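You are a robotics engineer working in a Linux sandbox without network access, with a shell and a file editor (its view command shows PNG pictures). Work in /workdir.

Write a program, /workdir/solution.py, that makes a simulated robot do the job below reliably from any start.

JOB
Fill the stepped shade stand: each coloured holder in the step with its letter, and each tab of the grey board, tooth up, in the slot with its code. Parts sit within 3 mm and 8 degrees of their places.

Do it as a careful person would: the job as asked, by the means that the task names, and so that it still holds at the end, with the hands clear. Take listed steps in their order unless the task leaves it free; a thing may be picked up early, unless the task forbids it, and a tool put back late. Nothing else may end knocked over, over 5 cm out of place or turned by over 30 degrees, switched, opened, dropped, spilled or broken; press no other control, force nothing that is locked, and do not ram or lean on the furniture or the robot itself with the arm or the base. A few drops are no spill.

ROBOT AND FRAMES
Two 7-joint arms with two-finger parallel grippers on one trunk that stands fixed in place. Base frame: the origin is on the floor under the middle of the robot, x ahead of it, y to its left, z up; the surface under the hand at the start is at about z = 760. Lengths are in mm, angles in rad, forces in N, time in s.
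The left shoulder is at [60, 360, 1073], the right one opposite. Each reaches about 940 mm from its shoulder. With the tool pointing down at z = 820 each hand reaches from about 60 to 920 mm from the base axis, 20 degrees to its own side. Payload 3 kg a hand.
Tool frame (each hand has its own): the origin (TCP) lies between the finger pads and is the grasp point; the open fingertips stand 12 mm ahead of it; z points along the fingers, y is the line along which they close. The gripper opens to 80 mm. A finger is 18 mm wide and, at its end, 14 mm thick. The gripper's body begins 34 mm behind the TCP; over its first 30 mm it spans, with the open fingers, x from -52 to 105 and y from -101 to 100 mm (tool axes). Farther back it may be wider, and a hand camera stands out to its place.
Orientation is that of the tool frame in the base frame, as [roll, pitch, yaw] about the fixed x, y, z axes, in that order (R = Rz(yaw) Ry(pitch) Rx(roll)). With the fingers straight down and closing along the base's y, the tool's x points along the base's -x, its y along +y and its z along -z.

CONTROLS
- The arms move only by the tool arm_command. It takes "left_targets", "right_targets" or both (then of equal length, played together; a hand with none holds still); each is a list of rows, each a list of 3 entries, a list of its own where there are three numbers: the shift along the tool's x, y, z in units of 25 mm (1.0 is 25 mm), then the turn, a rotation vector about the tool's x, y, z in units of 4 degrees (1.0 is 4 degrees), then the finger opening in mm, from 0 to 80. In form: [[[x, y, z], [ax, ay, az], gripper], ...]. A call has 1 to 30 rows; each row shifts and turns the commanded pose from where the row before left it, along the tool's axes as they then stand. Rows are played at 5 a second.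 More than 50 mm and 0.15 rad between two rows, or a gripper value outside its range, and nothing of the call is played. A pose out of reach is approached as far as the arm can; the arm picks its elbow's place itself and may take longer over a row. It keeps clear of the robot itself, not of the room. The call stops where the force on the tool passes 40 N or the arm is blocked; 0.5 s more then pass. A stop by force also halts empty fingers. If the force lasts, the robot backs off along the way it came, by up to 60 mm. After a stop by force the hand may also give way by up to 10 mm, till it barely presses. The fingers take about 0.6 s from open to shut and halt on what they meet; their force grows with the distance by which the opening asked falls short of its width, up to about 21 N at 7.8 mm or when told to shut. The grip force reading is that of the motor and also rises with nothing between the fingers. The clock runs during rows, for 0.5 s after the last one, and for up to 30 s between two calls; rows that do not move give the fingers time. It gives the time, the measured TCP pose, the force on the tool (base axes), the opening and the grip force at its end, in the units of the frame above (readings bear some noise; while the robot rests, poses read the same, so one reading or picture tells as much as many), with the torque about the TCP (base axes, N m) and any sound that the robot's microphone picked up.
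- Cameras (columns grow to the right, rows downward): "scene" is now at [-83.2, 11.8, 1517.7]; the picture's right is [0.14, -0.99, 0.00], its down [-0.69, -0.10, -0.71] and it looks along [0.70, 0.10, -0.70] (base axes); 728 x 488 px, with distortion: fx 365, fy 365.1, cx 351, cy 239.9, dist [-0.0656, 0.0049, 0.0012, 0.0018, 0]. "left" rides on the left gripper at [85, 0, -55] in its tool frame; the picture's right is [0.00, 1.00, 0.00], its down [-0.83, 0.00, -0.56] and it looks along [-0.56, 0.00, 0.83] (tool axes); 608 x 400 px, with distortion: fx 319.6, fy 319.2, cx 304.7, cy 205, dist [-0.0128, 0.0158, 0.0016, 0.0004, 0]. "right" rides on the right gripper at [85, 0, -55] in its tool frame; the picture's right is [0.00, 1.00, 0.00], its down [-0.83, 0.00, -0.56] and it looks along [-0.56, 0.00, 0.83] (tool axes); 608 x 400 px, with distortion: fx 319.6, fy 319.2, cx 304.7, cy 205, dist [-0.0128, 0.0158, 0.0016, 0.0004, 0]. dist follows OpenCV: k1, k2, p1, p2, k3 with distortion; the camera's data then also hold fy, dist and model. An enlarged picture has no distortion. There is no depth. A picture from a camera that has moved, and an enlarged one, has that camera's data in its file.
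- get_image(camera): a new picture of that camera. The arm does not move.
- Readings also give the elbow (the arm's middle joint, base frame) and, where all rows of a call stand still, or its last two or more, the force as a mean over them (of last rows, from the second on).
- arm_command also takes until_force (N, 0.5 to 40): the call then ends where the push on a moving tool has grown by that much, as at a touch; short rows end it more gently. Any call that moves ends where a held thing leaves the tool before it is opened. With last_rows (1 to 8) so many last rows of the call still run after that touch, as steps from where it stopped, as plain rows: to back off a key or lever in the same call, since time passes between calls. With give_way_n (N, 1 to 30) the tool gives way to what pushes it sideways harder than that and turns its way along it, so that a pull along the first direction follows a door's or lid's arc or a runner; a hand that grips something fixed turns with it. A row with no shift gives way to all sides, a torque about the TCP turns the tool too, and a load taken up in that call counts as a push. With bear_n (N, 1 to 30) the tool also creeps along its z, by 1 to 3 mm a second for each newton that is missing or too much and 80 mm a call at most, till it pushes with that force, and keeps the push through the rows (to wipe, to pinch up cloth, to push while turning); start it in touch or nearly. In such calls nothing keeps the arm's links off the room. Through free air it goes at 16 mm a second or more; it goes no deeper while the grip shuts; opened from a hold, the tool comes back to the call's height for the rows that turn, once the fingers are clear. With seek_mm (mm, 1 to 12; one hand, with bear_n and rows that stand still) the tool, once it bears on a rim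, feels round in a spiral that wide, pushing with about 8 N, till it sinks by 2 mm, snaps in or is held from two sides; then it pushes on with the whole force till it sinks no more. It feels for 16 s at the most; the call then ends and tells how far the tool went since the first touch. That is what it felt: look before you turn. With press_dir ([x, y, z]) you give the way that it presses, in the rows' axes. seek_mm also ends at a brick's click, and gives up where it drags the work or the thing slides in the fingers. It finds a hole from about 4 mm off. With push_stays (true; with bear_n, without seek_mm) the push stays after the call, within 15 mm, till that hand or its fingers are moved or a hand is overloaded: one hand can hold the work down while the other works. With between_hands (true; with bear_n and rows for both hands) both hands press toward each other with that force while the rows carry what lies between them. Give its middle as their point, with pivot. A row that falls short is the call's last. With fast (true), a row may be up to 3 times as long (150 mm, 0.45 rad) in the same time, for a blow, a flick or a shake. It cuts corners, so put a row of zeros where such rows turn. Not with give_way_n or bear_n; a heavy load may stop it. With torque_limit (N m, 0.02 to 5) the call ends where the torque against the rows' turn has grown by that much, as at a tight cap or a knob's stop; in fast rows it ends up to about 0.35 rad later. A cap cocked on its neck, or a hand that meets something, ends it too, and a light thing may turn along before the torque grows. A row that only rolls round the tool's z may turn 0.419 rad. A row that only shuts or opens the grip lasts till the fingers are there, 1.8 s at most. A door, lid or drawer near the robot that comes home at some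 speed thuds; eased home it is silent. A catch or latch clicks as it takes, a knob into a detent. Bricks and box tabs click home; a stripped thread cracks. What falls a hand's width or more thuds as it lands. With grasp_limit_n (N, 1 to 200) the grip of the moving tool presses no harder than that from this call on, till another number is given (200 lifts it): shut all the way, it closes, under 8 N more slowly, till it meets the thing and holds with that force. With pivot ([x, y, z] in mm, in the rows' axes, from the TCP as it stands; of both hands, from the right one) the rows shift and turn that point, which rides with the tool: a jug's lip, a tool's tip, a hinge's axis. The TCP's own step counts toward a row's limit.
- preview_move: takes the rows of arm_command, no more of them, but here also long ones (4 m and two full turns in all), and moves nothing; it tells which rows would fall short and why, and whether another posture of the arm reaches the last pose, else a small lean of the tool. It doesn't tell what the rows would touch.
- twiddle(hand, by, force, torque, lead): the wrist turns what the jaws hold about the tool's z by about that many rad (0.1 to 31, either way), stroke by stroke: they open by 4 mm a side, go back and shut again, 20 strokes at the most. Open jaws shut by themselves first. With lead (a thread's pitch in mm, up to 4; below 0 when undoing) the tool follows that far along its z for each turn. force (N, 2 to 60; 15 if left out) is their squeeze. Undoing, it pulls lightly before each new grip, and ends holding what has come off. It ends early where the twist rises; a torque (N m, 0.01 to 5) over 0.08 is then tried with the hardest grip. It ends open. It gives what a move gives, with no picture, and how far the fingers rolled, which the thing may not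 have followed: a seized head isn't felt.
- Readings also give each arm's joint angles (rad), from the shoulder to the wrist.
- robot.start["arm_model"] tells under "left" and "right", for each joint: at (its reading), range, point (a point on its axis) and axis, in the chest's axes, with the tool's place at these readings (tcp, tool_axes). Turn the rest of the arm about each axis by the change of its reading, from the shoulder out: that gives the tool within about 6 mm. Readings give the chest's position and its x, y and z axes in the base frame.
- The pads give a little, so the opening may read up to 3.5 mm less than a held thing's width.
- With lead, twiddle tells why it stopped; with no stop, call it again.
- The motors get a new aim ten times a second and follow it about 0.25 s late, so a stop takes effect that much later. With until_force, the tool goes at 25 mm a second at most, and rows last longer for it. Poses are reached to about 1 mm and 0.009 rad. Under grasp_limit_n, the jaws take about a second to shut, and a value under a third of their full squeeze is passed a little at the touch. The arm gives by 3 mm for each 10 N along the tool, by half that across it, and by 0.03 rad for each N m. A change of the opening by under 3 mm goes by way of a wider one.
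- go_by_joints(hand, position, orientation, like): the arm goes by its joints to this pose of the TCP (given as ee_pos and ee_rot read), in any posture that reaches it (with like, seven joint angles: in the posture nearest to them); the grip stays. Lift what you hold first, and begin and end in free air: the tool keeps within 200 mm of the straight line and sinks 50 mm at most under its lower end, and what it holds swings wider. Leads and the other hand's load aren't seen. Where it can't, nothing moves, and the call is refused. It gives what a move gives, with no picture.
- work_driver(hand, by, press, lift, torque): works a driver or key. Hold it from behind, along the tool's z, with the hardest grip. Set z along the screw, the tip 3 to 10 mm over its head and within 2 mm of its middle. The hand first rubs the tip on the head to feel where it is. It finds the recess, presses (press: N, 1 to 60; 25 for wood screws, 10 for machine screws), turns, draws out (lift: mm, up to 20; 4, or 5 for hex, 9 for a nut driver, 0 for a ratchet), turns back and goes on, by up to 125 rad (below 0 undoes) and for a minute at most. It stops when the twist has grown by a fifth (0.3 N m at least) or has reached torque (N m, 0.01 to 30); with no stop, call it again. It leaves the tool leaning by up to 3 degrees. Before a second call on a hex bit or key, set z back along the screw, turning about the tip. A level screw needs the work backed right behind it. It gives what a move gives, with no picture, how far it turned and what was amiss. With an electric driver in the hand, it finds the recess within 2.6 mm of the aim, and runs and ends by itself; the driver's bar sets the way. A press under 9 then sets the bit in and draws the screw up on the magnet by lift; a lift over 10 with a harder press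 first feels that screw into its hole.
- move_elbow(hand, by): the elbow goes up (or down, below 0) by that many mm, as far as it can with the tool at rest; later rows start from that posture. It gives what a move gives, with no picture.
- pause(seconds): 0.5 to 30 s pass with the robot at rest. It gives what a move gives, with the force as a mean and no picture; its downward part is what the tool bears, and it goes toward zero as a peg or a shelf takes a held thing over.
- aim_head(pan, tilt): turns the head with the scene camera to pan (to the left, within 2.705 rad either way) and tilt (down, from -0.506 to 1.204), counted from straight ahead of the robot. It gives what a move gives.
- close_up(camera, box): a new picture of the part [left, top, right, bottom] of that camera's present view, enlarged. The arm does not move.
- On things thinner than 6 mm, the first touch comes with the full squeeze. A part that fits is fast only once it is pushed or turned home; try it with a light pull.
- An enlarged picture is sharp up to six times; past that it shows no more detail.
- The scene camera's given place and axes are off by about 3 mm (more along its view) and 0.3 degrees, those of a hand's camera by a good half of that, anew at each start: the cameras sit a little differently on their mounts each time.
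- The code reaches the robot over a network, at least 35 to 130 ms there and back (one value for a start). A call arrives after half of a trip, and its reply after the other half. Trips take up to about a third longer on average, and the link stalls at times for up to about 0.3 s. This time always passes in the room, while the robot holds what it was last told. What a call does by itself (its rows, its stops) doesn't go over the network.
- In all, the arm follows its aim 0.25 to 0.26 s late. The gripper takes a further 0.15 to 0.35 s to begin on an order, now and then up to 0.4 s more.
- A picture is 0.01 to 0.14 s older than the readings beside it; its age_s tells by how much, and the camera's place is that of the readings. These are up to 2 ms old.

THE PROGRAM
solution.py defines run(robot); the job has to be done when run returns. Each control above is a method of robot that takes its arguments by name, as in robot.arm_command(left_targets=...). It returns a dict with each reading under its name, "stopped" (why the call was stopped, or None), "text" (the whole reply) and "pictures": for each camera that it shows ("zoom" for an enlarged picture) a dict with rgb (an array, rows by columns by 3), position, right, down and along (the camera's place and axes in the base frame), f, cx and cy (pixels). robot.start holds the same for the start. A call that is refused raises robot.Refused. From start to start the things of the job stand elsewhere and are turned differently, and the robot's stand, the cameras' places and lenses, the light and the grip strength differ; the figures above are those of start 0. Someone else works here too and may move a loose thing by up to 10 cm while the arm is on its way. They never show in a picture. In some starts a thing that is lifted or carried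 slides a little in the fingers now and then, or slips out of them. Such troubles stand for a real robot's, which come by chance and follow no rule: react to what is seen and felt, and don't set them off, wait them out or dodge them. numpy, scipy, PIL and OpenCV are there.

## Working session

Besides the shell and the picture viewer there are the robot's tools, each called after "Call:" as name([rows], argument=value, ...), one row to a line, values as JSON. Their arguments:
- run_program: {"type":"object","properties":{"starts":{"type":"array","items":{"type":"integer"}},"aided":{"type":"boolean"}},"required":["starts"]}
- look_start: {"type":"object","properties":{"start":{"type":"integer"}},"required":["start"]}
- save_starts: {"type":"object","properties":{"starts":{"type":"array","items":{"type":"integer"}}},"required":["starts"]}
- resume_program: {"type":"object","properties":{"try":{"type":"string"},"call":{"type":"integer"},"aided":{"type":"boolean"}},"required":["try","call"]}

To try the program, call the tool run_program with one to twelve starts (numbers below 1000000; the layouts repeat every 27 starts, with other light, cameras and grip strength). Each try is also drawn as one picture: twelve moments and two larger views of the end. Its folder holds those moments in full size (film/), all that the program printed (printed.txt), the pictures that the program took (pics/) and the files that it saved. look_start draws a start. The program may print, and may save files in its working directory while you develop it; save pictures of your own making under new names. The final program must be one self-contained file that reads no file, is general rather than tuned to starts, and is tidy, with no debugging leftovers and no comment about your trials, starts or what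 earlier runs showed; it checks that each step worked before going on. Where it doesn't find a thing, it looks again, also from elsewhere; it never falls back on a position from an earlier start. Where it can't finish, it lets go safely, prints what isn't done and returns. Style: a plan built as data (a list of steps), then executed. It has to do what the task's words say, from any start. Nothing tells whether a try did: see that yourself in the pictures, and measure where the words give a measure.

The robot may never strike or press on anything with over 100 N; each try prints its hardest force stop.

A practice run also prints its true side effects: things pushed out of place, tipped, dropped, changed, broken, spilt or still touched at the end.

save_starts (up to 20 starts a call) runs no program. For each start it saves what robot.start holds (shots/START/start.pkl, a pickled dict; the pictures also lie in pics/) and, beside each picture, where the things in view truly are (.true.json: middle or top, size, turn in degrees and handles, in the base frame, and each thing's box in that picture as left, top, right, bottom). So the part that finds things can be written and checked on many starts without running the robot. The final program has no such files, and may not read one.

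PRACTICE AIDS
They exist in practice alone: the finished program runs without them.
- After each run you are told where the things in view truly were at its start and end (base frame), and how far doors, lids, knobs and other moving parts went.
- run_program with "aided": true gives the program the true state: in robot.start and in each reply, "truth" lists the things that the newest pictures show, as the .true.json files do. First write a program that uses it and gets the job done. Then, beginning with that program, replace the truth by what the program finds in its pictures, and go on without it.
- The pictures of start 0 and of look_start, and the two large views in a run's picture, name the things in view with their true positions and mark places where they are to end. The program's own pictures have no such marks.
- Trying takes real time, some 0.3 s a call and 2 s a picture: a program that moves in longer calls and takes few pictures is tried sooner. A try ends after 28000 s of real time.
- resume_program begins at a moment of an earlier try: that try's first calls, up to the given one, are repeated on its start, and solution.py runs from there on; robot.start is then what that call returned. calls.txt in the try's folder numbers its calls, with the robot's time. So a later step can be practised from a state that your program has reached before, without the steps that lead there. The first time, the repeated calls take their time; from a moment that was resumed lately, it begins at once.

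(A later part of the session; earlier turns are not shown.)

```bash
cd /workdir; ls runs/034_start1203 | head; grep -n "TROUBLE\|STEP\|leg " runs/034_start1203/notes.txt | cut -c1-200 | head -90
```

```text
calls.txt
film
film.png
heights.npy
log.pkl
notes.txt
pics
printed.txt
solution.py
1:[0 t0.0] STEP clear the view
2:[2 t5.4] STEP find the stand
4:[4 t5.4] STEP map the desk
17:[68 t90.9] STEP calibrate the hand cameras
29:[87 t131.7] STEP read the tabs
33:[92 t140.9] STEP find holder A
38:[94 t144.5] STEP find holder B
43:[96 t156.9] STEP find holder C
48:[99 t162.8] STEP seat holder A
49:[99 t162.8] leg holder A left [0.0, 0.0, 28.0] [0.0, -0.0, -1.0] 24.0 [-6.0, 0.0, 10.0]
61:[113 t186.5] STEP seat holder B
62:[113 t186.5] leg holder B left [0.0, 0.0, 28.0] [0.0, -0.0, -1.0] 24.0 [32.0, 0.0, 21.0]
74:[127 t211.8] STEP seat holder C
75:[127 t211.8] leg holder C left [0.0, 37.0, 30.0] [0.0, 0.0, -1.0] 24.0 [70.0, 0.0, 32.0]
80:[132 t221.9] TROUBLE holder C holder C is not properly between the fingers
87:[139 t231.1] leg holder C left [0.0, 20.0, 30.0] [0.0, 0.0, -1.0] 24.0 [70.0, 0.0, 32.0]
99:[154 t256.9] STEP put a tab into holder A
100:[154 t256.9] leg tab A4 right [0.0, 0.0, 46.0] [0.13, 0.0, -0.99] 9.6 [6.1, -37.5, 10.0]
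112:[171 t290.9] STEP put a tab into holder A
113:[171 t290.9] leg tab A3 right [0.0, 0.0, 36.88] [0.0, 0.13, -0.99] 3.0 [6.1, -12.5, 10.0]
123:[188 t316.8] STEP put a tab into holder A
124:[188 t316.8] leg tab A1 left [0.0, 0.0, 37.5] [0.0, -0.0, -1.0] 3.0 [6.1, 37.5, 10.0]
134:[203 t344.4] STEP put a tab into holder A
135:[203 t344.4] leg tab A2 left [0.0, 0.0, 37.5] [0.0, -0.0, -1.0] 3.0 [6.1, 12.5, 10.0]
145:[218 t368.2] STEP seat holder A
146:[218 t368.2] STEP seat holder B
147:[218 t368.2] STEP seat holder C
148:[218 t368.2] STEP free the tabs that would be boxed in
149:[218 t368.2] leg tab C1 right [0.0, 0.0, 46.0] [0.13, 0.0, -0.99] 9.6 [8.0, -108.0, 0.0]
160:[234 t398.5] STEP put a tab into holder B
161:[234 t398.5] leg tab B3 right [0.0, 0.0, 40.0] [0.26, 0.0, -0.97] 9.6 [6.1, -12.5, 10.0]
171:[248 t419.6] STEP put a tab into holder B
172:[248 t419.6] leg tab B1 left [0.0, 0.0, 46.0] [0.26, 0.0, -0.97] 9.6 [6.1, 37.5, 10.0]
182:[264 t449.8] STEP put a tab into holder B
183:[264 t449.8] leg tab B2 left [0.0, 0.0, 37.5] [0.0, -0.0, -1.0] 3.0 [6.1, 12.5, 10.0]
193:[278 t472.5] STEP put a tab into holder B
194:[278 t472.5] leg tab B4 left [0.0, 0.0, 36.88] [0.0, -0.13, -0.99] 3.0 [6.1, -37.5, 10.0]
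198:[284 t484.5] TROUBLE tab B4 the left arm stopped: stopped in row 9 (left hand): the held thing left the tool; the commanded pose is now the measured one
230:[312 t538.4] leg tab B4 left [-13.35, 0.0, 34.14] [0.91, -0.0, -0.41] 9.6 [-23.5, -135.0, 3.3]
236:[322 t586.2] TROUBLE tab B4 tab B4 is not properly between the fingers
258:[336 t607.5] leg tab B4 left [-13.41, 0.0, 36.27] [0.88, -0.0, -0.47] 9.6 [-49.85, 20.15, 3.3]
263:[343 t646.5] TROUBLE tab B4 tab B4 is not properly between the fingers
294:[356 t663.4] leg tab C3 left [0.0, 0.0, 37.62] [0.0, -0.38, -0.92] 3.0 [8.0, -176.0, 0.0]
312:[370 t719.6] leg tab B4 left [-10.79, -0.0, 28.33] [1.0, 0.0, 0.03] 9.6 [-41.5, -0.0, 3.3]
317:[377 t748.0] TROUBLE tab B4 tab B4 is not properly between the fingers
333:[390 t767.6] leg tab B4 left [-10.59, -0.0, 24.25] [1.0, 0.0, -0.01] 9.6 [-80.5, -135.0, 3.3]
338:[398 t795.5] TROUBLE tab B4 tab B4 is not properly between the fingers
358:[409 t810.4] leg tab B4 left [-10.64, 0.0, 28.55] [1.0, -0.0, -0.02] 9.6 [-41.5, -0.0, 3.3]
361:[412 t838.8] TROUBLE tab B4 the left arm stopped: stopped in row 9 (left hand): the force on the tool changed by as much as was asked; the commanded pose now lies on the row's line, as far along a
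378:[415 t844.8] leg tab B4 left [-12.24, -0.0, 40.25] [0.99, -0.0, -0.16] 9.6 [-49.85, 20.15, 3.3]
381:[418 t872.4] TROUBLE tab B4 the left arm stopped: stopped in row 9 (left hand): the force on the tool changed by as much as was asked; the commanded pose now lies on the row's line, as far along a
398:[421 t876.7] leg tab B4 left [-12.55, -0.0, 41.21] [0.96, -0.0, -0.26] 9.6 [-72.15, 114.85, 3.3]
401:[424 t904.9] TROUBLE tab B4 the left arm stopped: stopped in row 9 (left hand): the force on the tool changed by as much as was asked; the commanded pose now lies on the row's line, as far along a
418:[427 t908.9] leg tab B4 left [-10.87, 0.0, 28.78] [1.0, -0.0, -0.0] 9.6 [-41.5, 0.0, 3.3]
421:[430 t938.0] TROUBLE tab B4 the left arm stopped: stopped in row 9 (left hand): the force on the tool changed by as much as was asked; the commanded pose now lies on the row's line, as far along a
424:[433 t943.5] TROUBLE put a tab into holder B tab B4 does not stay in its place
439:[433 t943.5] leg tab B4 left [-12.6, -0.0, 38.93] [0.97, -0.0, -0.23] 9.6 [-49.85, 20.15, 3.3]
442:[436 t970.9] TROUBLE tab B4 the left arm stopped: stopped in row 9 (left hand): the force on the tool changed by as much as was asked; the commanded pose now lies on the row's line, as far along a
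453:[439 t975.3] leg tab B4 left [-11.78, 0.0, 18.69] [0.99, -0.0, -0.11] 9.6 [-23.5, -135.0, 3.3]
456:[442 t994.6] TROUBLE tab B4 the left arm stopped: stopped in row 9 (left hand): the force on the tool changed by as much as was asked; the commanded pose now lies on the row's line, as far along a
473:[446 t1001.9] leg tab B4 left [-11.78, 0.0, 39.97] [0.99, -0.0, -0.12] 9.6 [-49.85, 20.15, 3.3]
476:[449 t1030.3] TROUBLE tab B4 the left arm stopped: stopped in row 9 (left hand): the force on the tool changed by as much as was asked; the commanded pose now lies on the row's line, as far along 
493:[452 t1034.6] leg tab B4 left [-13.64, 0.0, 40.73] [0.89, -0.0, -0.46] 9.6 [-49.85, 20.15, 3.3]
498:[455 t1062.7] TROUBLE tab B4 the left arm stopped: stopped in row 5 (left hand): the force on the tool changed by as much as was asked; the commanded pose now lies on the row's line, as far along 
517:[459 t1070.3] leg tab B4 left [-11.36, 0.0, 8.0] [1.0, -0.0, -0.08] 9.6 [-23.5, -135.0, 3.3]
522:[466 t1107.6] TROUBLE tab B4 tab B4 is not properly between the fingers
542:[477 t1121.8] leg tab B4 left [-9.25, -0.0, 5.73] [0.99, 0.0, 0.12] 9.6 [-80.5, -135.0, 3.3]
545:[480 t1149.0] TROUBLE tab B4 the left arm stopped: stopped in row 9 (left hand): the force on the tool changed by as much as was asked; the commanded pose now lies on the row's line, as far along 
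562:[483 t1153.2] leg tab B4 left [-9.17, -0.0, 7.44] [1.0, 0.0, 0.08] 9.6 [-80.5, -135.0, 3.3]
565:[486 t1180.3] TROUBLE tab B4 the left arm stopped: stopped in row 9 (left hand): the force on the tool changed by as much as was asked; the commanded pose now lies on the row's line, as far along 
582:[489 t1184.7] leg tab B4 left [-11.1, -0.0, 10.25] [1.0, 0.0, 0.04] 9.6 [-80.5, -135.0, 3.3]
585:[492 t1212.2] TROUBLE tab B4 the left arm stopped: stopped in row 9 (left hand): the force on the tool changed by as much as was asked; the commanded pose now lies on the row's line, as far along 
596:[495 t1216.6] leg tab B4 left [-10.74, -0.0, 15.17] [1.0, 0.0, 0.04] 9.6 [-80.5, -135.0, 3.3]
599:[498 t1235.0] TROUBLE tab B4 the left arm stopped: stopped in row 9 (left hand): the force on the tool passed its limit at 40 N (the readings are from after the stop); the commanded pose is now th
610:[501 t1239.4] leg tab B4 left [-10.85, -0.0, 12.69] [1.0, 0.0, 0.01] 9.6 [-80.5, -135.0, 3.3]
613:[504 t1257.9] TROUBLE tab B4 the left arm stopped: stopped in row 9 (left hand): the force on the tool changed by as much as was asked; the commanded pose now lies on the row's line, as far along 
616:[507 t1262.3] TROUBLE put a tab into holder B tab B4 does not stay in its place
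617:[507 t1262.3] STEP put a tab into holder C
618:[507 t1262.3] leg tab C3 left [0.0, 0.0, 46.0] [0.38, 0.0, -0.92] 9.6 [6.1, -12.5, 10.0]
636:[523 t1297.4] leg tab C3 left [0.0, 0.0, 36.25] [0.0, -0.26, -0.97] 3.0 [6.1, -12.5, 10.0]
650:[545 t1329.9] STEP put a tab into holder C
651:[545 t1329.9] leg tab C1 left [0.0, 0.0, 37.5] [0.0, -0.0, -1.0] 3.0 [6.1, 37.5, 10.0]
661:[559 t1353.3] STEP put a tab into holder C
662:[559 t1353.3] leg tab C2 left [0.0, 0.0, 37.5] [0.0, -0.0, -1.0] 3.0 [6.1, 12.5, 10.0]
672:[572 t1375.6] STEP put a tab into holder C
673:[572 t1375.6] leg tab C4 left [0.0, 0.0, 36.88] [0.0, -0.13, -0.99] 3.0 [6.1, -37.5, 10.0]
683:[586 t1399.4] STEP check the work
697:[588 t1401.7] STEP seat holder A
698:[588 t1401.7] STEP seat holder B
699:[588 t1401.7] STEP seat holder C
```

```bash
cd /workdir; grep -n "TROUBLE\|STEP\|leg " runs/034_start1089/notes.txt | cut -c1-200 | head -90; cat dev.py lg.py pv.py off.py
```

```text
1:[0 t0.0] STEP clear the view
2:[2 t6.0] STEP find the stand
4:[4 t6.0] STEP map the desk
18:[72 t98.9] STEP calibrate the hand cameras
31:[94 t143.5] STEP read the tabs
35:[98 t151.6] STEP find holder A
40:[100 t156.0] STEP find holder B
45:[102 t162.2] STEP find holder C
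50:[104 t169.8] STEP seat holder A
51:[104 t169.8] leg holder A right [0.0, 37.0, 30.85] [0.0, -0.71, -0.71] 24.0 [-52.0, -135.0, 0.0]
64:[115 t211.7] leg holder A right [0.0, 37.0, 29.92] [0.0, 0.26, -0.97] 24.0 [-6.0, 0.0, 10.0]
77:[128 t239.2] STEP seat holder B
78:[128 t239.2] leg holder B right [0.0, 0.0, 28.0] [0.0, 0.0, -1.0] 24.0 [32.0, 0.0, 21.0]
90:[144 t262.4] STEP seat holder C
135:[152 t313.3] leg holder C right [-16.21, 23.95, 12.0] [0.94, -0.35, 0.0] 24.0 [-82.0, 0.0, 12.0]
149:[167 t359.6] leg holder C right [-9.0, -20.0, 12.0] [1.0, 0.0, 0.0] 24.0 [-43.51, -143.49, 50.0]
159:[182 t398.3] leg holder C right [0.0, -20.0, 28.0] [0.0, 0.0, -1.0] 24.0 [70.0, 0.0, 32.0]
171:[198 t427.6] STEP put a tab into holder A
172:[198 t427.6] leg tab A4 right [0.0, 0.0, 46.0] [0.13, 0.0, -0.99] 9.6 [6.1, -37.5, 10.0]
182:[211 t449.8] STEP put a tab into holder A
183:[211 t449.8] leg tab A1 right [0.0, 0.0, 37.5] [0.0, 0.0, -1.0] 3.0 [6.1, 37.5, 10.0]
193:[226 t474.2] STEP put a tab into holder A
194:[226 t474.2] leg tab A3 right [0.0, 0.0, 37.5] [0.0, 0.0, -1.0] 3.0 [6.1, -12.5, 10.0]
208:[244 t501.7] STEP put a tab into holder A
209:[244 t501.7] leg tab A2 left [0.0, 0.0, 37.5] [0.0, -0.0, -1.0] 3.0 [6.1, 12.5, 10.0]
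220:[261 t533.7] STEP seat holder A
221:[261 t533.7] STEP seat holder B
222:[261 t533.7] STEP seat holder C
223:[261 t533.7] STEP free the tabs that would be boxed in
224:[261 t533.7] STEP put a tab into holder B
225:[261 t533.7] leg tab B3 right [0.0, 0.0, 40.0] [0.0, 0.0, -1.0] 9.6 [6.1, -12.5, 10.0]
237:[279 t567.7] STEP put a tab into holder B
238:[279 t567.7] leg tab B1 right [0.0, 0.0, 36.88] [0.0, 0.13, -0.99] 3.0 [6.1, 37.5, 10.0]
248:[295 t594.1] STEP put a tab into holder B
249:[295 t594.1] leg tab B4 right [0.0, 0.0, 37.5] [0.0, 0.0, -1.0] 3.0 [6.1, -37.5, 10.0]
259:[309 t617.4] STEP put a tab into holder B
260:[309 t617.4] leg tab B2 left [0.0, 0.0, 36.88] [0.0, -0.13, -0.99] 3.0 [6.1, 12.5, 10.0]
271:[326 t649.6] STEP put a tab into holder C
272:[326 t649.6] leg tab C3 left [0.0, 0.0, 36.88] [0.0, -0.13, -0.99] 3.0 [6.1, -12.5, 10.0]
282:[343 t676.8] STEP put a tab into holder C
283:[343 t676.8] leg tab C4 left [0.0, 0.0, 37.5] [0.0, -0.0, -1.0] 3.0 [6.1, -37.5, 10.0]
297:[363 t708.0] STEP put a tab into holder C
298:[363 t708.0] leg tab C2 right [0.0, 0.0, 37.5] [0.0, 0.0, -1.0] 3.0 [6.1, 12.5, 10.0]
309:[378 t738.3] STEP put a tab into holder C
310:[378 t738.3] TROUBLE put a tab into holder C no hand has room to take tab C1 to its place
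311:[378 t738.3] TROUBLE put a tab into holder C no hand has room to take tab C1 to its place
312:[378 t738.3] TROUBLE put a tab into holder C no hand has room to take tab C1 to its place
313:[378 t738.3] STEP check the work
327:[381 t742.4] STEP seat holder A
328:[381 t742.4] STEP seat holder B
329:[381 t742.4] STEP seat holder C
330:[381 t742.4] STEP put a tab into holder A
331:[381 t742.4] STEP put a tab into holder A
332:[381 t742.4] STEP put a tab into holder A
333:[381 t742.4] STEP put a tab into holder A
334:[381 t742.4] STEP put a tab into holder B
335:[381 t742.4] STEP put a tab into holder B
336:[381 t742.4] STEP put a tab into holder B
337:[381 t742.4] STEP put a tab into holder B
338:[381 t742.4] STEP put a tab into holder C
339:[381 t742.4] TROUBLE put a tab into holder C no hand has room to take tab C1 to its place
340:[381 t742.4] TROUBLE put a tab into holder C no hand has room to take tab C1 to its place
341:[381 t742.4] TROUBLE put a tab into holder C no hand has room to take tab C1 to its place
342:[381 t742.4] STEP put a tab into holder C
343:[381 t742.4] TROUBLE put a tab into holder C no hand has room to take tab C1 to its place
344:[381 t742.4] TROUBLE put a tab into holder C no hand has room to take tab C1 to its place
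345:[381 t742.4] TROUBLE put a tab into holder C no hand has room to take tab C1 to its place
346:[381 t742.4] STEP put a tab into holder C
347:[381 t742.4] TROUBLE put a tab into holder C no hand has room to take tab C1 to its place
348:[381 t742.4] TROUBLE put a tab into holder C no hand has room to take tab C1 to its place
349:[381 t742.4] TROUBLE put a tab into holder C no hand has room to take tab C1 to its place
350:[381 t742.4] STEP put a tab into holder C
351:[381 t742.4] STEP clear the hands


# ---- development wrapper
import pickle as _pk, time as _tm
class _Spy:
    def __init__(s, robot):
        s._r = robot; s.Refused = robot.Refused; s.start = dict(robot.start); s.n = 0; s.t = s.start.get('t'); s.truth = s.start.get('truth')
        if 'arm_model' not in s.start or 'left' not in s.start.get('pictures', {}):
            base = _pk.loads(_BASE)
            for k in base:
                if k == 'pictures' or k not in s.start: s.start[k] = base[k]
        s.f = open('log.pkl', 'wb'); s._keep('start', {}, s.start)
    def _keep(s, name, kw, r):
        r = dict(r)
        if r.get('pictures'):
            r['pictures'] = {k: dict(p, rgb=cv2.imencode('.png', p['rgb'])[1]) for k, p in r['pictures'].items()}
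        _pk.dump((name, kw, r), s.f); s.f.flush()
    def __getattr__(s, name):
        def call(**kw):
            s.n += 1
            try:
                r = getattr(s._r, name)(**kw)
            except s.Refused as e:
                s._keep(name, kw, {'refused': str(e)}); raise
            s._keep(name, kw, r); s.t = r.get('t', s.t); s.reply = r
            return r
        return call
_run = run
_DEV = None
def note(*a):
    line = ' '.join(str(np.round(np.asarray(x, float), 2).tolist()) if isinstance(x, (np.ndarray, float, np.floating)) else str(x) for x in a)
    with open('notes.txt', 'a') as f: f.write(f'[{_DEV.n} t{_DEV.t}] {line}\n')
def run(robot):
    global _DEV
    _DEV = _Spy(robot)
    t = _tm.process_time(); w = _tm.time()
    try:
        _run(_DEV)
    finally:
        note('END cpu', _tm.process_time() - t, 'wall', _tm.time() - w)
import pickle,cv2,numpy as np,glob,sys
def load(d):
    out=[]
    f=open(d+'/log.pkl','rb')
    while True:
        try: n,kw,r=pickle.load(f)
        except (EOFError,pickle.UnpicklingError): break
        if r.get('pictures'):
            r['pictures']={k:dict(p,rgb=cv2.imdecode(p['rgb'],1)) for k,p in r['pictures'].items()}
        out.append((n,kw,r))
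    return out
def montage(path,ims,cols,scale=1,labels=None):
    W,H=int(608*scale),int(400*scale)
    t=[]
    for i,im in enumerate(ims):
        im=np.ascontiguousarray(np.clip(im,0,255).astype(np.uint8))
        if im.ndim==2: im=np.dstack([im]*3)
        k=min(W/im.shape[1],H/im.shape[0]);im=cv2.resize(im,None,fx=k,fy=k,interpolation=cv2.INTER_AREA)
        c=np.zeros((H,W,3),np.uint8);c[:im.shape[0],:im.shape[1]]=im[:H,:W]
        cv2.putText(c,str(labels[i] if labels else i),(3,14),0,.5,(255,255,0),1);t.append(c)
    while len(t)%cols: t.append(t[0]*0)
    cv2.imwrite(path,np.vstack([np.hstack(t[i:i+cols]) for i in range(0,len(t),cols)])[:,:,::-1])
if __name__=='__main__':
    # lg.py rundir cols scale [call numbers or a:b]
    L=load(sys.argv[1]);sel=[]
    for a in sys.argv[4:]:
        sel+=list(range(*map(int,a.split(':')))) if ':' in a else [int(a)]
    idx=[i for i,(n,kw,r) in enumerate(L) if n in('close_up','get_image') and (not sel or i in sel)]
    montage('v/a.png',[list(L[i][2]['pictures'].values())[0]['rgb'] for i in idx],int(sys.argv[2]),float(sys.argv[3]),idx)
# pv.py cols scale rundir:a:b ...  -> montage of the run's own pictures, by call number
import sys,glob,cv2,lg,os
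def pics(d):
    calls=[int(l.split()[0]) for l in open(d+'/calls.txt') if 'close_up' in l]
    files=sorted(glob.glob(d+'/pics/*zoom.png'))
    assert len(calls)==len(files),(len(calls),len(files))
    return dict(zip(calls,files))
if __name__=='__main__':
    ims=[];lab=[]
    for a in sys.argv[3:]:
        d,lo,hi=a.split(':')
        for c,p in pics(d).items():
            if int(lo)<=c<int(hi): ims.append(cv2.imread(p)[:,:,::-1]);lab.append(f'{d[14:]}:{c}')
    lg.montage('v/a.png',ims,int(sys.argv[1]),float(sys.argv[2]),lab)
import pickle,json,time,glob,lg,sys
exec(''.join(open(p).read() for p in sorted(glob.glob('src/[0-9]*.py'))))
def note(*a): pass
np.set_printoptions(suppress=True,precision=2,linewidth=170)
def views_of(d):
    L=lg.load(d);st=L[0][2]
    lens={k:Lens(st['pictures'][k]) for k in ('scene','left','right')}
    V={k:[] for k in lens};last=st;A={}
    for i,(n,kw,r) in enumerate(L):
        if 'left_ee_pos' in r: last=r
        if n=='close_up' and 'pictures' in r:
            k=kw['camera'];sol=[];P=None
            if k!='scene':
                P=shift(*last[k+'_ee_pos']);P[:3,:3]=Rotation.from_euler('xyz',last[k+'_ee_rot']).as_matrix();sol=[(P,gripper_boxes(last[k+'_gripper_width'])[len(HAND_BOXES):])]
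            v=View(r['pictures']['zoom'],lens[k],camera_frame(r['pictures']['zoom']) if P is None else P@CAMERA_MOUNT,sol);v.tool=P;v.call=i;v.truth=r.get('truth');V[k].append(v);A[i]=v
    V['all']=A
    return st,lens,V
def true_board(st):
    tabs=np.array([t['centre'] for t in st['truth'] if t['name']=='sample tab']);c=(tabs.min(0)+tabs.max(0))/2-[34,0,28]
    return shift(c[0],c[1],766)
def overlay(v,*pairs,k=2):
    im=cv2.resize(v.rgb,None,fx=k,fy=k,interpolation=cv2.INTER_CUBIC).clip(0,255).astype(np.uint8)
    for (shape,frame),col in zip(pairs,[(0,255,0),(255,0,255),(0,255,255)]*9):
        _,px,_=v.edge_points(shape,frame)
        for p in px: cv2.circle(im,tuple(int(round(x)) for x in (p+.5)*k-.5),1,col,-1)
    return im
def view_from(d):
    L=Lens(dict(rgb=d['rgb'],f=d['f'],cx=d['c'][0],cy=d['c'][1]));L.seat=d['seat'];L.white=d['white']
    return View(dict(rgb=d['rgb'],f=d['f'],cx=d['c'][0],cy=d['c'][1]),L,d['given'],d['solids'])
def restore(name):
    S=pickle.load(open(f'exp/snap_{name}.pkl','rb'))
    class R: start=S['start'];Refused=KeyError
    j=Job(R());j.board.frame,j.stand.frame=S['board'],S['stand'];j.chart=Chart(S['mid'],400,620,1.0)
    class V: pass
    for f,c in S['scans']: v=V();v.frame=f;j.scans.append((v,c))
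    j.draw_map()
    for a in j.arms: a.lens.seat,a.lens.white=S['lens'][a.side]
    for l,h in j.holders.items(): j.homes[h]=Berth(j.stand,S['steps'][l],6.)
    for p in j.parts:
        p.frame,b=S['parts'][p.name];p.berth=None if b is None else j.homes[p] if b=='home' else j.sockets[b]
    return j
```

```bash
cd /workdir; sed -n 193,300p runs/034_start1203/notes.txt | grep -v makeshift | cut -c1-220; python3 lg.py runs/034_start1203 4 0.7 278:340
```

```text
[278 t472.5] STEP put a tab into holder B
[278 t472.5] leg tab B4 left [0.0, 0.0, 36.88] [0.0, -0.13, -0.99] 3.0 [6.1, -37.5, 10.0]
[280 t476.4] carrier the board 0.88 [0.24, 0.04, 0.03] -0.0
[282 t480.5] gripped tab B4 2.4 0.27 0.01 [-1.7, -0.8, 0.6]
[282 t480.5] way up 0 0 0 0
[284 t484.5] TROUBLE tab B4 the left arm stopped: stopped in row 9 (left hand): the held thing left the tool; the commanded pose is now the measured one
[286 t487.1] watch left [779.69, 22.93, 885.47] 0.45 [759.88, 12.85, 965.67] -11.41 11.57
[288 t492.0] inspect tab B4 0.27 [-2.43, 0.27, -0.26] [-1.68, -0.79, 0.56]
[288 t492.0] watch left [778.07, 22.92, 825.23] 0.45 [758.27, 12.84, 905.43] -11.41 11.57
[290 t494.0] inspect tab B4 0.25 [0.9, 0.03, -0.12] [0.49, 3.02, 0.87]
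[290 t494.0] watch left [779.64, 22.93, 780.0] 4.54 [724.69, 21.42, 912.95] -27.49 11.43
[292 t496.2] label tab B4 0.54 [779.64, 22.93, 780.0]
[292 t496.2] watch left [779.64, 22.93, 780.0] 3.16 [784.18, 77.56, 895.27] -138.82 18.39
[294 t501.6] label tab B4 0.54 [779.64, 22.93, 780.0]
[294 t501.6] watch left [779.64, 22.93, 780.0] 6.55 [758.28, -42.42, 898.99] -243.71 22.27
[297 t508.0] label tab B4 0.55 [779.64, 22.93, 780.0]
[297 t508.0] watch left [779.64, 22.93, 780.0] 2.26 [722.42, 21.23, 892.94] -25.76 15.19
[301 t518.3] label tab B4 0.5 [779.64, 22.93, 780.0]
[301 t518.3] watch right [779.64, 22.93, 780.0] 10.55 [806.98, -18.76, 892.54] -202.04 14.69
[306 t530.8] label tab B4 0.51 [779.64, 22.93, 780.0]
[306 t530.8] watch right [750.13, 60.01, 779.77] 2.21 [731.84, 94.82, 879.34] -148.15 24.04
[308 t535.1] label tab B4 0.83 [750.13, 60.01, 779.77]
[312 t538.4] tab found 2 0.75 [763.97, 167.98, 767.87] [-0.99, 0.08, 0.13]
[312 t538.4] leg tab B4 left [-13.35, 0.0, 34.14] [0.91, -0.0, -0.41] 9.6 [-23.5, -135.0, 3.3]
[314 t566.3] detour [260.0, 7.16]
[316 t572.8] hover tab B4 0.9 [0.78, -0.85, 0.2] [0.45, 0.05, -0.14]
[316 t572.8] both tab B4 [764.59, 167.59, 768.5] [-61.53, 70.18, 65.31]
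[319 t578.5] ground [0.14, 0.08, -0.94] [-0.1, -0.4, 0.3]
[322 t586.2] gripped tab B4 27.0 0.43 -2.37 [-3.2, 2.7, 7.3]
[322 t586.2] TROUBLE tab B4 tab B4 is not properly between the fingers
[325 t590.0] watch left [750.31, 176.87, 768.85] 0.81 [757.99, 187.19, 859.24] 14.1 15.66
[327 t595.9] inspect tab B4 0.02 [3.07, 3.36, -0.07] [-0.31, 0.03, -0.32]
[327 t595.9] watch left [733.33, 154.02, 780.0] 0.41 [734.57, 126.25, 882.31] -44.02 25.45
[330 t600.5] label tab B4 0.54 [733.33, 154.02, 780.0]
[330 t600.5] watch left [733.33, 154.02, 780.0] 0.6 [748.73, 168.98, 884.87] -94.69 8.57
[332 t604.2] label tab B4 0.86 [733.33, 154.02, 780.0]
[336 t607.5] tab found 2 0.77 [762.32, 169.97, 770.45] [-0.99, -0.0, 0.16]
[336 t607.5] leg tab B4 left [-13.41, 0.0, 36.27] [0.88, -0.0, -0.47] 9.6 [-49.85, 20.15, 3.3]
[338 t633.9] hover tab B4 0.46 [-0.68, -0.89, 0.1] [-0.99, 1.83, 0.06]
[338 t633.9] both tab B4 [762.3, 169.32, 769.6] [-63.36, 63.82, 72.12]
[340 t638.3] ground [0.11, -0.15, -0.45] [0.4, 0.7, -0.6]
[343 t646.5] gripped tab B4 25.4 -0.33 -0.11 [2.9, 0.9, 0.6]
[343 t646.5] TROUBLE tab B4 tab B4 is not properly between the fingers
[346 t650.1] watch left [742.31, 179.43, 770.78] 0.37 [740.37, 151.64, 857.73] -43.25 23.95
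[348 t654.9] inspect tab B4 0.06 [2.95, 0.09, 0.38] [0.43, -0.62, -0.42]
[348 t654.9] watch left [726.18, 156.14, 780.0] 0.41 [727.42, 128.36, 882.31] -44.02 25.45
[350 t656.6] label tab B4 0.52 [726.18, 156.14, 780.0]
[350 t656.6] watch left [726.18, 156.14, 780.0] 0.57 [751.67, 171.44, 882.84] -81.31 16.29
[352 t660.1] label tab B4 0.84 [726.18, 156.14, 780.0]
[356 t663.4] tab found 2 0.81 [754.82, 172.06, 768.55] [-0.91, 0.4, 0.03]
[356 t663.4] drag tab B4 115.24 left [766.1, 188.4, 791.27] [0.31, -0.28, -0.91] -164.75 [-0.02, 60.0, 0.0]
[356 t663.4] leg tab C3 left [0.0, 0.0, 37.62] [0.0, -0.38, -0.92] 3.0 [8.0, -176.0, 0.0]
[358 t699.5] carrier the board 0.76 [-2.93, 1.18, 0.04] 0.34
[360 t703.6] gripped tab C3 2.4 -0.54 -0.63 [-0.3, 0.6, 0.0]
[360 t703.6] way up 0 0 0 0
[363 t708.2] held tab C3 2.4 0.95 [-0.56, 0.29, 0.01] [0.59, -0.97, 0.6]
[363 t708.2] carrier the board 0.73 [-0.4, -0.27, 0.01] -0.01
[365 t710.5] settled -5.0 [0.05, -0.36, 0.41]
```

View /workdir/v/a.png

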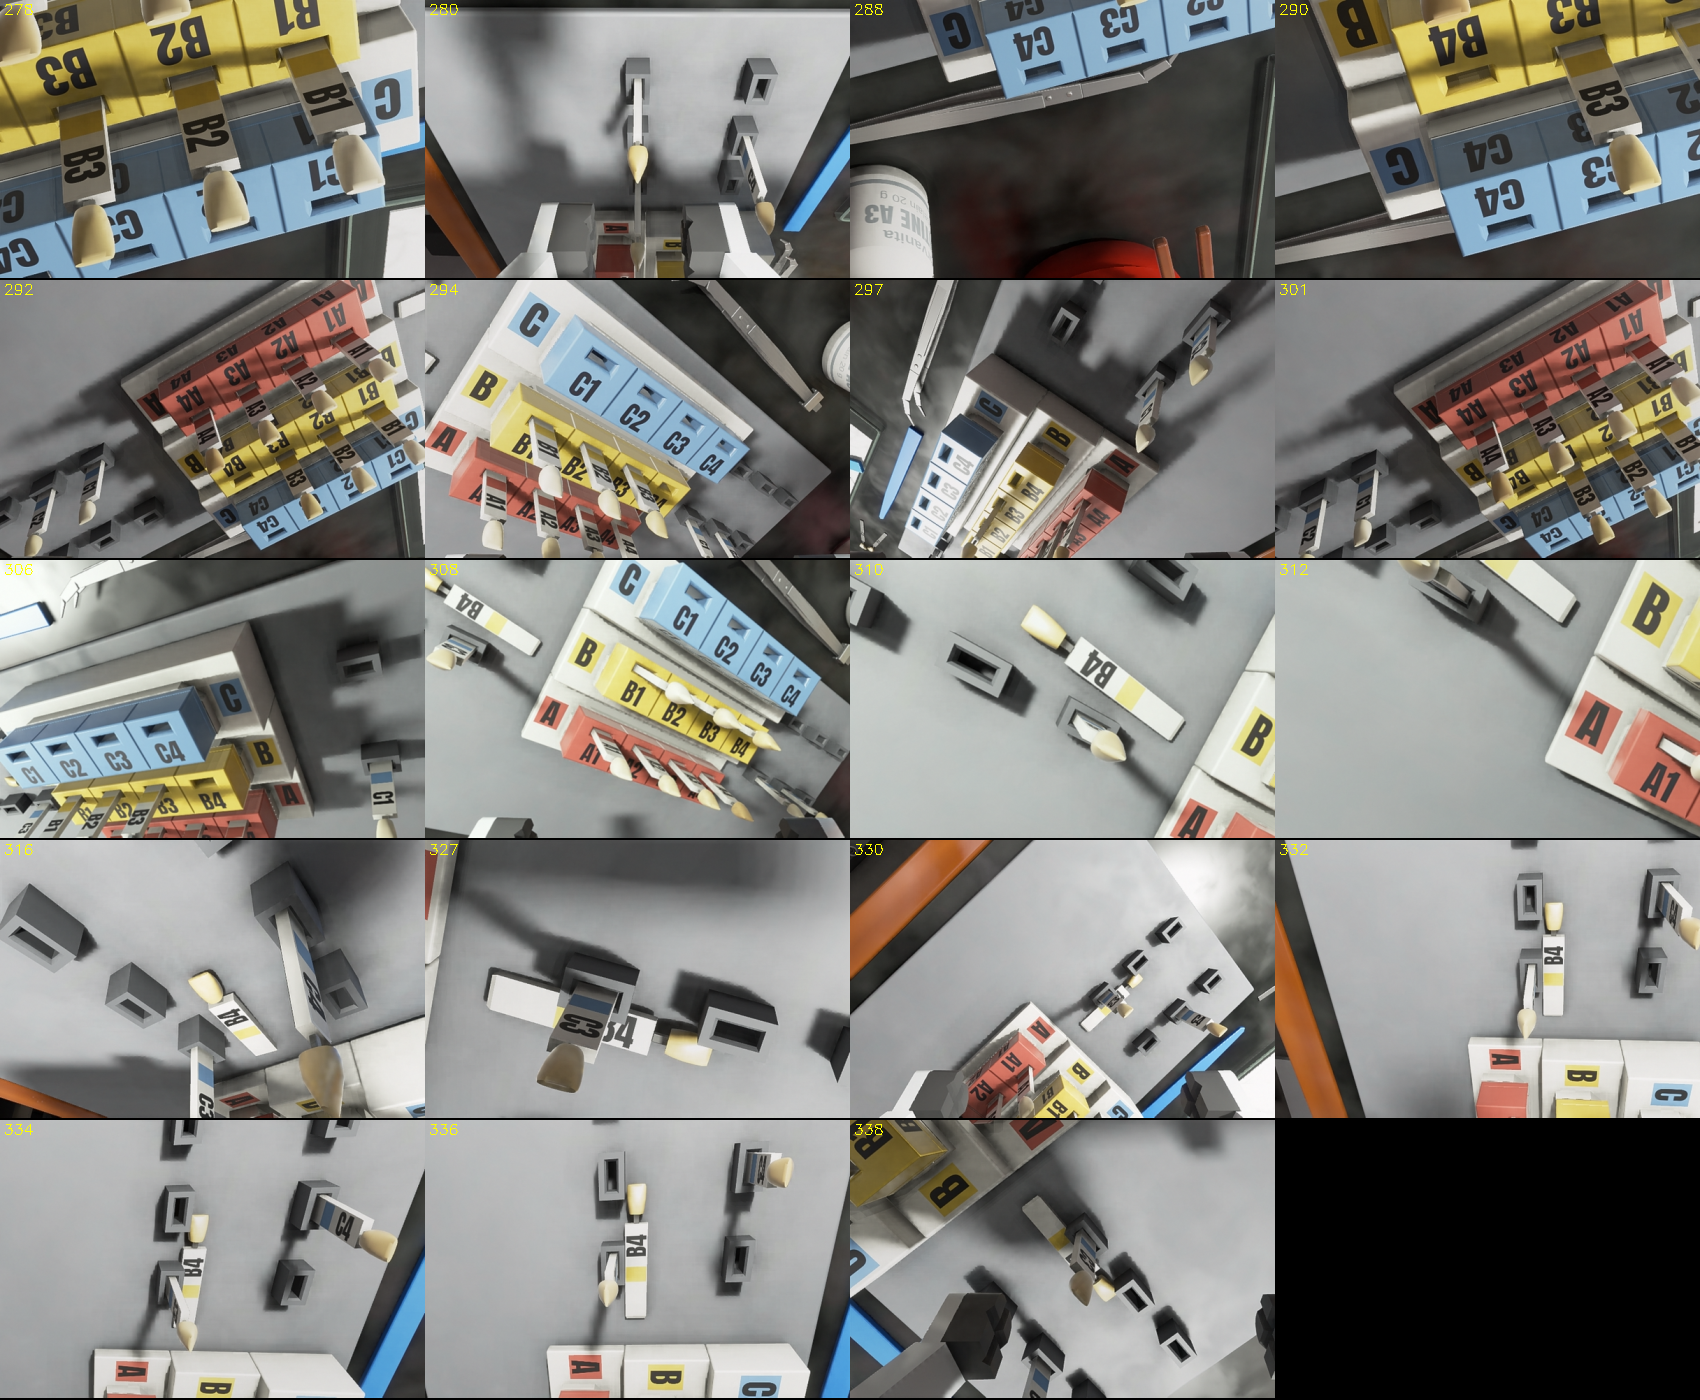

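```bash
cd /workdir; cat snap.py; echo ------; cat snap2.py; echo -----; cat replay.py; echo ----; cat t75.py; echo ----; cat t84.py; ls exp
```

```text
# snap.py rundir "step title": replays up to that step and saves the state
import sys
title=sys.argv.pop(2)
exec(open('replay.py').read().split("peak=")[0])
old=g['attempt']
def attempt(job,step):
    if step.title==title:
        fr=lambda p:(p.frame,None if p.berth is None else 'home' if p.berth is job.homes[p] else job.sockets.index(p.berth))
        pickle.dump(dict(start=R.start,board=job.board.frame,stand=job.stand.frame,mid=job.chart.xy.mean((0,1)),edges=getattr(job,'edges',None),scans=[(v.frame,c) for v,c in job.scans],
          lens={a.side:(a.lens.seat,a.lens.white) for a in job.arms},parts={p.name:fr(p) for p in job.parts},steps={l:job.homes[h].local for l,h in job.holders.items()}),open('/workdir/exp/snap_'+os.path.basename(d)+'.pkl','wb'))
        raise Done('saved')
    return old(job,step)
g['attempt']=attempt
try: g['run'](R())
except Done as e: print(d,e,time.time()-t)
------
# snap2.py rundir call [call...]: replays and saves the state at the first legs_to at or after each call
import sys
calls=sorted(map(int,sys.argv[2:]));del sys.argv[2:]
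exec(open('replay.py').read().split("peak=")[0])
old=g['Handler'].legs_to
def legs_to(job,part,goal):
    if g['_DEV'].n>=calls[0]:
        fr=lambda p:(p.frame,'home' if p.berth is not None and p.berth is job.homes[p] else job.sockets.index(p.berth) if p.berth in job.sockets else None)
        pickle.dump(dict(start=R.start,board=job.board.frame,stand=job.stand.frame,mid=job.chart.xy.mean((0,1)),scans=[(v.frame,c) for v,c in job.scans],
          lens={a.side:(a.lens.seat,a.lens.white) for a in job.arms},parts={p.name:fr(p) for p in job.parts},steps={l:job.homes[h].local for l,h in job.holders.items()}),open('/workdir/exp/snap_'+os.path.basename(d)+'_%d.pkl'%calls.pop(0),'wb'))
        if not calls: raise Done('saved')
    return old(job,part,goal)
g['Handler'].legs_to=legs_to
try: g['run'](R())
except Done as e: print(d,e,time.time()-t)
-----
# replay.py rundir [solution file]: feeds the logged replies to the program again
import sys,os,time,resource,pickle,cv2,threading,collections
d=os.path.abspath(sys.argv[1]);src=open(sys.argv[2] if len(sys.argv)>2 else d+'/solution.py').read();F=open(d+'/log.pkl','rb')
class Done(BaseException): pass
def nxt():
    try: n,kw,r=pickle.load(F)
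    except EOFError: raise Done('end')
    if r.get('pictures'): r['pictures']={k:dict(p,rgb=cv2.imdecode(p['rgb'],1)) for k,p in r['pictures'].items()}
    return n,kw,r
class R:
    class Refused(Exception): pass
    start=nxt()[2];k=0
    def __getattr__(s,name):
        def call(**kw):
            s.k+=1;n,_,r=nxt()
            if n!=name: raise Done(f'diverged at {s.k}: {name} for {n}')
            if 'refused' in r: raise s.Refused(r['refused'])
            return r
        return call
os.makedirs('/tmp/replay',exist_ok=True);os.chdir('/tmp/replay');open('notes.txt','w').close()
g={'__name__':'solution'};exec(compile(src,'solution.py','exec'),g);t=time.time()
peak=collections.Counter();spent=collections.Counter();main=threading.get_ident()
def sampler():
    while True:
        while f:
            if f.f_code.co_filename=='solution.py': names.append(f.f_code.co_name)
            f=f.f_back
        for n in set(names): peak[n]=max(peak[n],rss);spent[n]+=1
threading.Thread(target=sampler,daemon=True).start()
print('base',resource.getrusage(resource.RUSAGE_SELF).ru_maxrss//1024)
try: g['run'](R())
except Done as e: print('done',e)
print(time.time()-t,'s, max rss',resource.getrusage(resource.RUSAGE_SELF).ru_maxrss//1024)
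print([(n,v,spent[n]//100) for n,v in peak.most_common(60) if spent[n]>50])
----
exec(open('fake.py').read().split("if __name__=='__main__':")[0])
class Sim(Job):
    def carry(self,part,leg):
        self.log.append(('' if part is self.subject else part.code+':')+show([leg])+('m' if leg.grip.slack is not Grip._field_defaults['slack'] else ''))
        part.frame,part.berth=leg.berth.frame,leg.berth
        if leg.berth.depth==0: part.berth=None
        self.busy_arm=leg.arm
    def drag_out(self,part,goal):
        for slide in self.slides(part,goal):
            cost,arm,tool=min(self.drag_tools(part,slide),key=lambda w:w[0])
            if cost<TOUCHING: part.frame=slide@part.frame;self.log.append('drag');return True
        return False
Job=Sim
def case(seed):
    rng=np.random.default_rng(seed);s=int(rng.integers(27));j=make(s);j.log=[];B=j.board.frame
    for h in j.holders.values(): j.note_place(h,j.homes[h].frame)
    order=[l+d for l in 'ABC' for d in rng.permutation(list('1234'))];k=int(rng.integers(12))
    for c in order[:k]: j.note_place(j.tabs[c],j.homes[j.tabs[c]].frame)
    t=j.subject=j.tabs[order[k]];a,b=t.frame[:2,3],j.homes[t].frame[:2,3];t.frame=t.berth=None;T=j.terrain()
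    while True:
        xy=a+(b-a)*rng.random()+rng.normal(size=2)*30;g=766 if (abs(place(inv(B),(*xy,0))[:2])<BOARD_HALF).all() else 760
        f=shift(*xy,g+TAB_REST)@turn('z',rng.random()*360)@turn('y',90-TAB_SLANT)@shift(*-TAB.centre)
        if T.room(place(f,TAB.skin),1)>-1.5: break
    t.frame=f
    return s,j,t,order,k
if __name__=='__main__':
  for seed in range(*map(int,sys.argv[1:3])):
    s,j,t,order,k=case(seed);t0=time.time();where=place(inv(j.board.frame),t.middle()).round(),round(heading(t.frame[:,2]))
    try: j.bring(t,j.homes[t]);res='ok'
    except Trouble as e: res='FAIL'
    print(seed,'layout',s,t.code,k,*where,res,j.log,round(time.time()-t0),flush=True)
----
exec(open('t75.py').read().split("if __name__=='__main__':\n  for seed")[0])
for seed in range(*map(int,sys.argv[1:3])):
    s,j,t,order,k=case(seed);t0=time.time();where=place(inv(j.board.frame),t.middle()).round(),round(heading(t.frame[:,2]))
    legs=j.legs_to(t,j.homes[t])
    print(seed,'layout',s,t.code,k,*where,[(l.arm.side[0],l.grip.width,l.berth.depth) for l in legs],round(time.time()-t0),flush=True)
013_start0.pkl
013_start12.pkl
013_start21.pkl
013_start3.pkl
014_start0.pkl
014_start18.pkl
014_start26.pkl
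014_start9.pkl
H0.npy
H18.npy
H26.npy
H9.npy
e1.py
e10.py
e2.py
e3.py
e4.py
e5.py
e6.py
e7.py
e8.py
e9.py
final_026.py
guess.pkl
hull.py
pts0.npy
pts18.npy
pts26.npy
pts9.npy
scan_018_start36.pkl
scan_019_start139.pkl
scan_019_start149.pkl
scan_019_start155.pkl
scan_019_start160.pkl
snap_020_start171.pkl
snap_020_start198.pkl
snap_021_start225.pkl
snap_021_start252.pkl
snap_022_start306_145.pkl
solution_023.py
stub.py
t75a.txt
```

```bash
cd /workdir; cat fake.py; (timeout 560 python3 snap2.py runs/034_start1089 261 326 378 2>&1 | tail -3) & (timeout 560 python3 snap2.py runs/034_start1203 312 336 356 2>&1 | tail -3); wait
```

```text
# kinematic stand-in for planner tests
exec(open('off.py').read())
import os
def note(*a):
    if VERB and a[0]!="map": print('    ',' '.join(str(np.round(np.asarray(x,float),1).tolist()) if isinstance(x,(np.ndarray,float,np.floating)) else str(x) for x in a))
VERB=False
class FR:
    Refused=KeyError
def truth(s):
    T={}
    for c in ('scene','left','right'):
        for t in json.load(open(f'shots/{s}/pics/000_{c}.true.json'))['things']: T[(t['name'],str(t.get('centre')))]=t
    return list(T.values())
def make(s,hm=None):
    r=FR();r.start=pickle.load(open(f'shots/{s}/start.pkl','rb'));T=truth(s)
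    j=Job(r);B=j.board.frame=j.stand.frame=true_board({'truth':T});j.chart=Chart(place(B,(60,0,0)),400,620,1.0)
    x,y,_=np.moveaxis(place(inv(B),j.chart.at(760)),-1,0);g=np.zeros(x.shape,np.float32)
    for cx,cy,rr,h in [(48,-353,41,245),(156,-271,52,140),(167,-122,26,66),(147,-155,24,100),(171,-163,9,115),(258,-41,60,70)]: g[np.hypot(x-cx,y-cy)<rr]=h
    j.grounds=[g+760]*2
    if hm!='ideal':
        F=sorted(glob.glob('exp/scan_*'));Bs,S=pickle.load(open(F[s%len(F) if hm is None else int(hm)],'rb'))
        class V: pass
        for q in S:
            v=V();v.frame=B@inv(Bs)@q['frame'];j.scans.append((v,q['cloud'][norm(q['cloud'],axis=1)<FARTHEST]))
        j.draw_map()
    for l,(x,z) in zip('ABC',STEPS): j.homes[j.holders[l]]=Berth(j.stand,shift(x,0,z),6.)
    for c,f in zip('C3 A1 B4 B2 C4 A2 A3 C2 B1 C1 A4 B3'.split(),j.sockets): j.note_place(j.tabs[c],f.frame)
    j.H=[t for t in T if t['name']=='tab holder']
    return j
def show(legs):
    o=''
    for a,g,b in legs:
        ln=np.degrees(np.arcsin(g.frame[1,2] if g.width!=9.6 else g.frame[0,2]));o+=(a.side[0] if g.width!=9.6 else a.side[0].upper())+(f'{ln:+.0f}' if abs(ln)>1 else '')+(f'@{g.frame[1,3]:.0f}' if abs(g.frame[1,3])>1 else '')
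    return o
if __name__=='__main__':
  for s in map(int,sys.argv[1:]):
    j=make(s,os.environ.get('HM'));t=time.time()
    H=sorted(j.H,key=lambda h:h['centre'][1]);H=[H[0],H[2],H[1]]
    out=[]
    for flip in (0,180):
      for l,h in zip('ABC',H): j.holders[l].frame=shift(*h['centre'])@turn('z',h['yaw']+90+flip)@turn('y',h['tilt'] if h['tilt']>30 else 0)@shift(0,0,-12)
      def do(p,b=None):
        legs=j.legs_to(p,b or j.homes[p]) if not (os.environ.get('TABS') and isinstance(p,Holder)) else [];o=show(legs) or 'FAIL'
        if legs: j.busy_arm=legs[-1][0]
        j.note_place(p,(b or j.homes[p]).frame);out.append(p.code+':'+o+(str(b.local[:2,3]) if b else ''))
      j.bring=do
      for p in j.holders.values(): do(p)
      out.append('|')
    for l in 'ABC':
        for _ in range(4): do(max([t for c,t in j.tabs.items() if c[0]==l and not j.at_home(t)],key=j.urgency))
        if l=='A': j.free_tabs()
    print(s,j.board.frame[:2,3],' '.join(out),round(time.time()-t),flush=True)
tab B4: tab B4 is not properly between the fingers
tab B4: tab B4 is not properly between the fingers
/workdir/runs/034_start1203 saved 134.36510825157166
/workdir/runs/034_start1089 saved 162.3720076084137
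```

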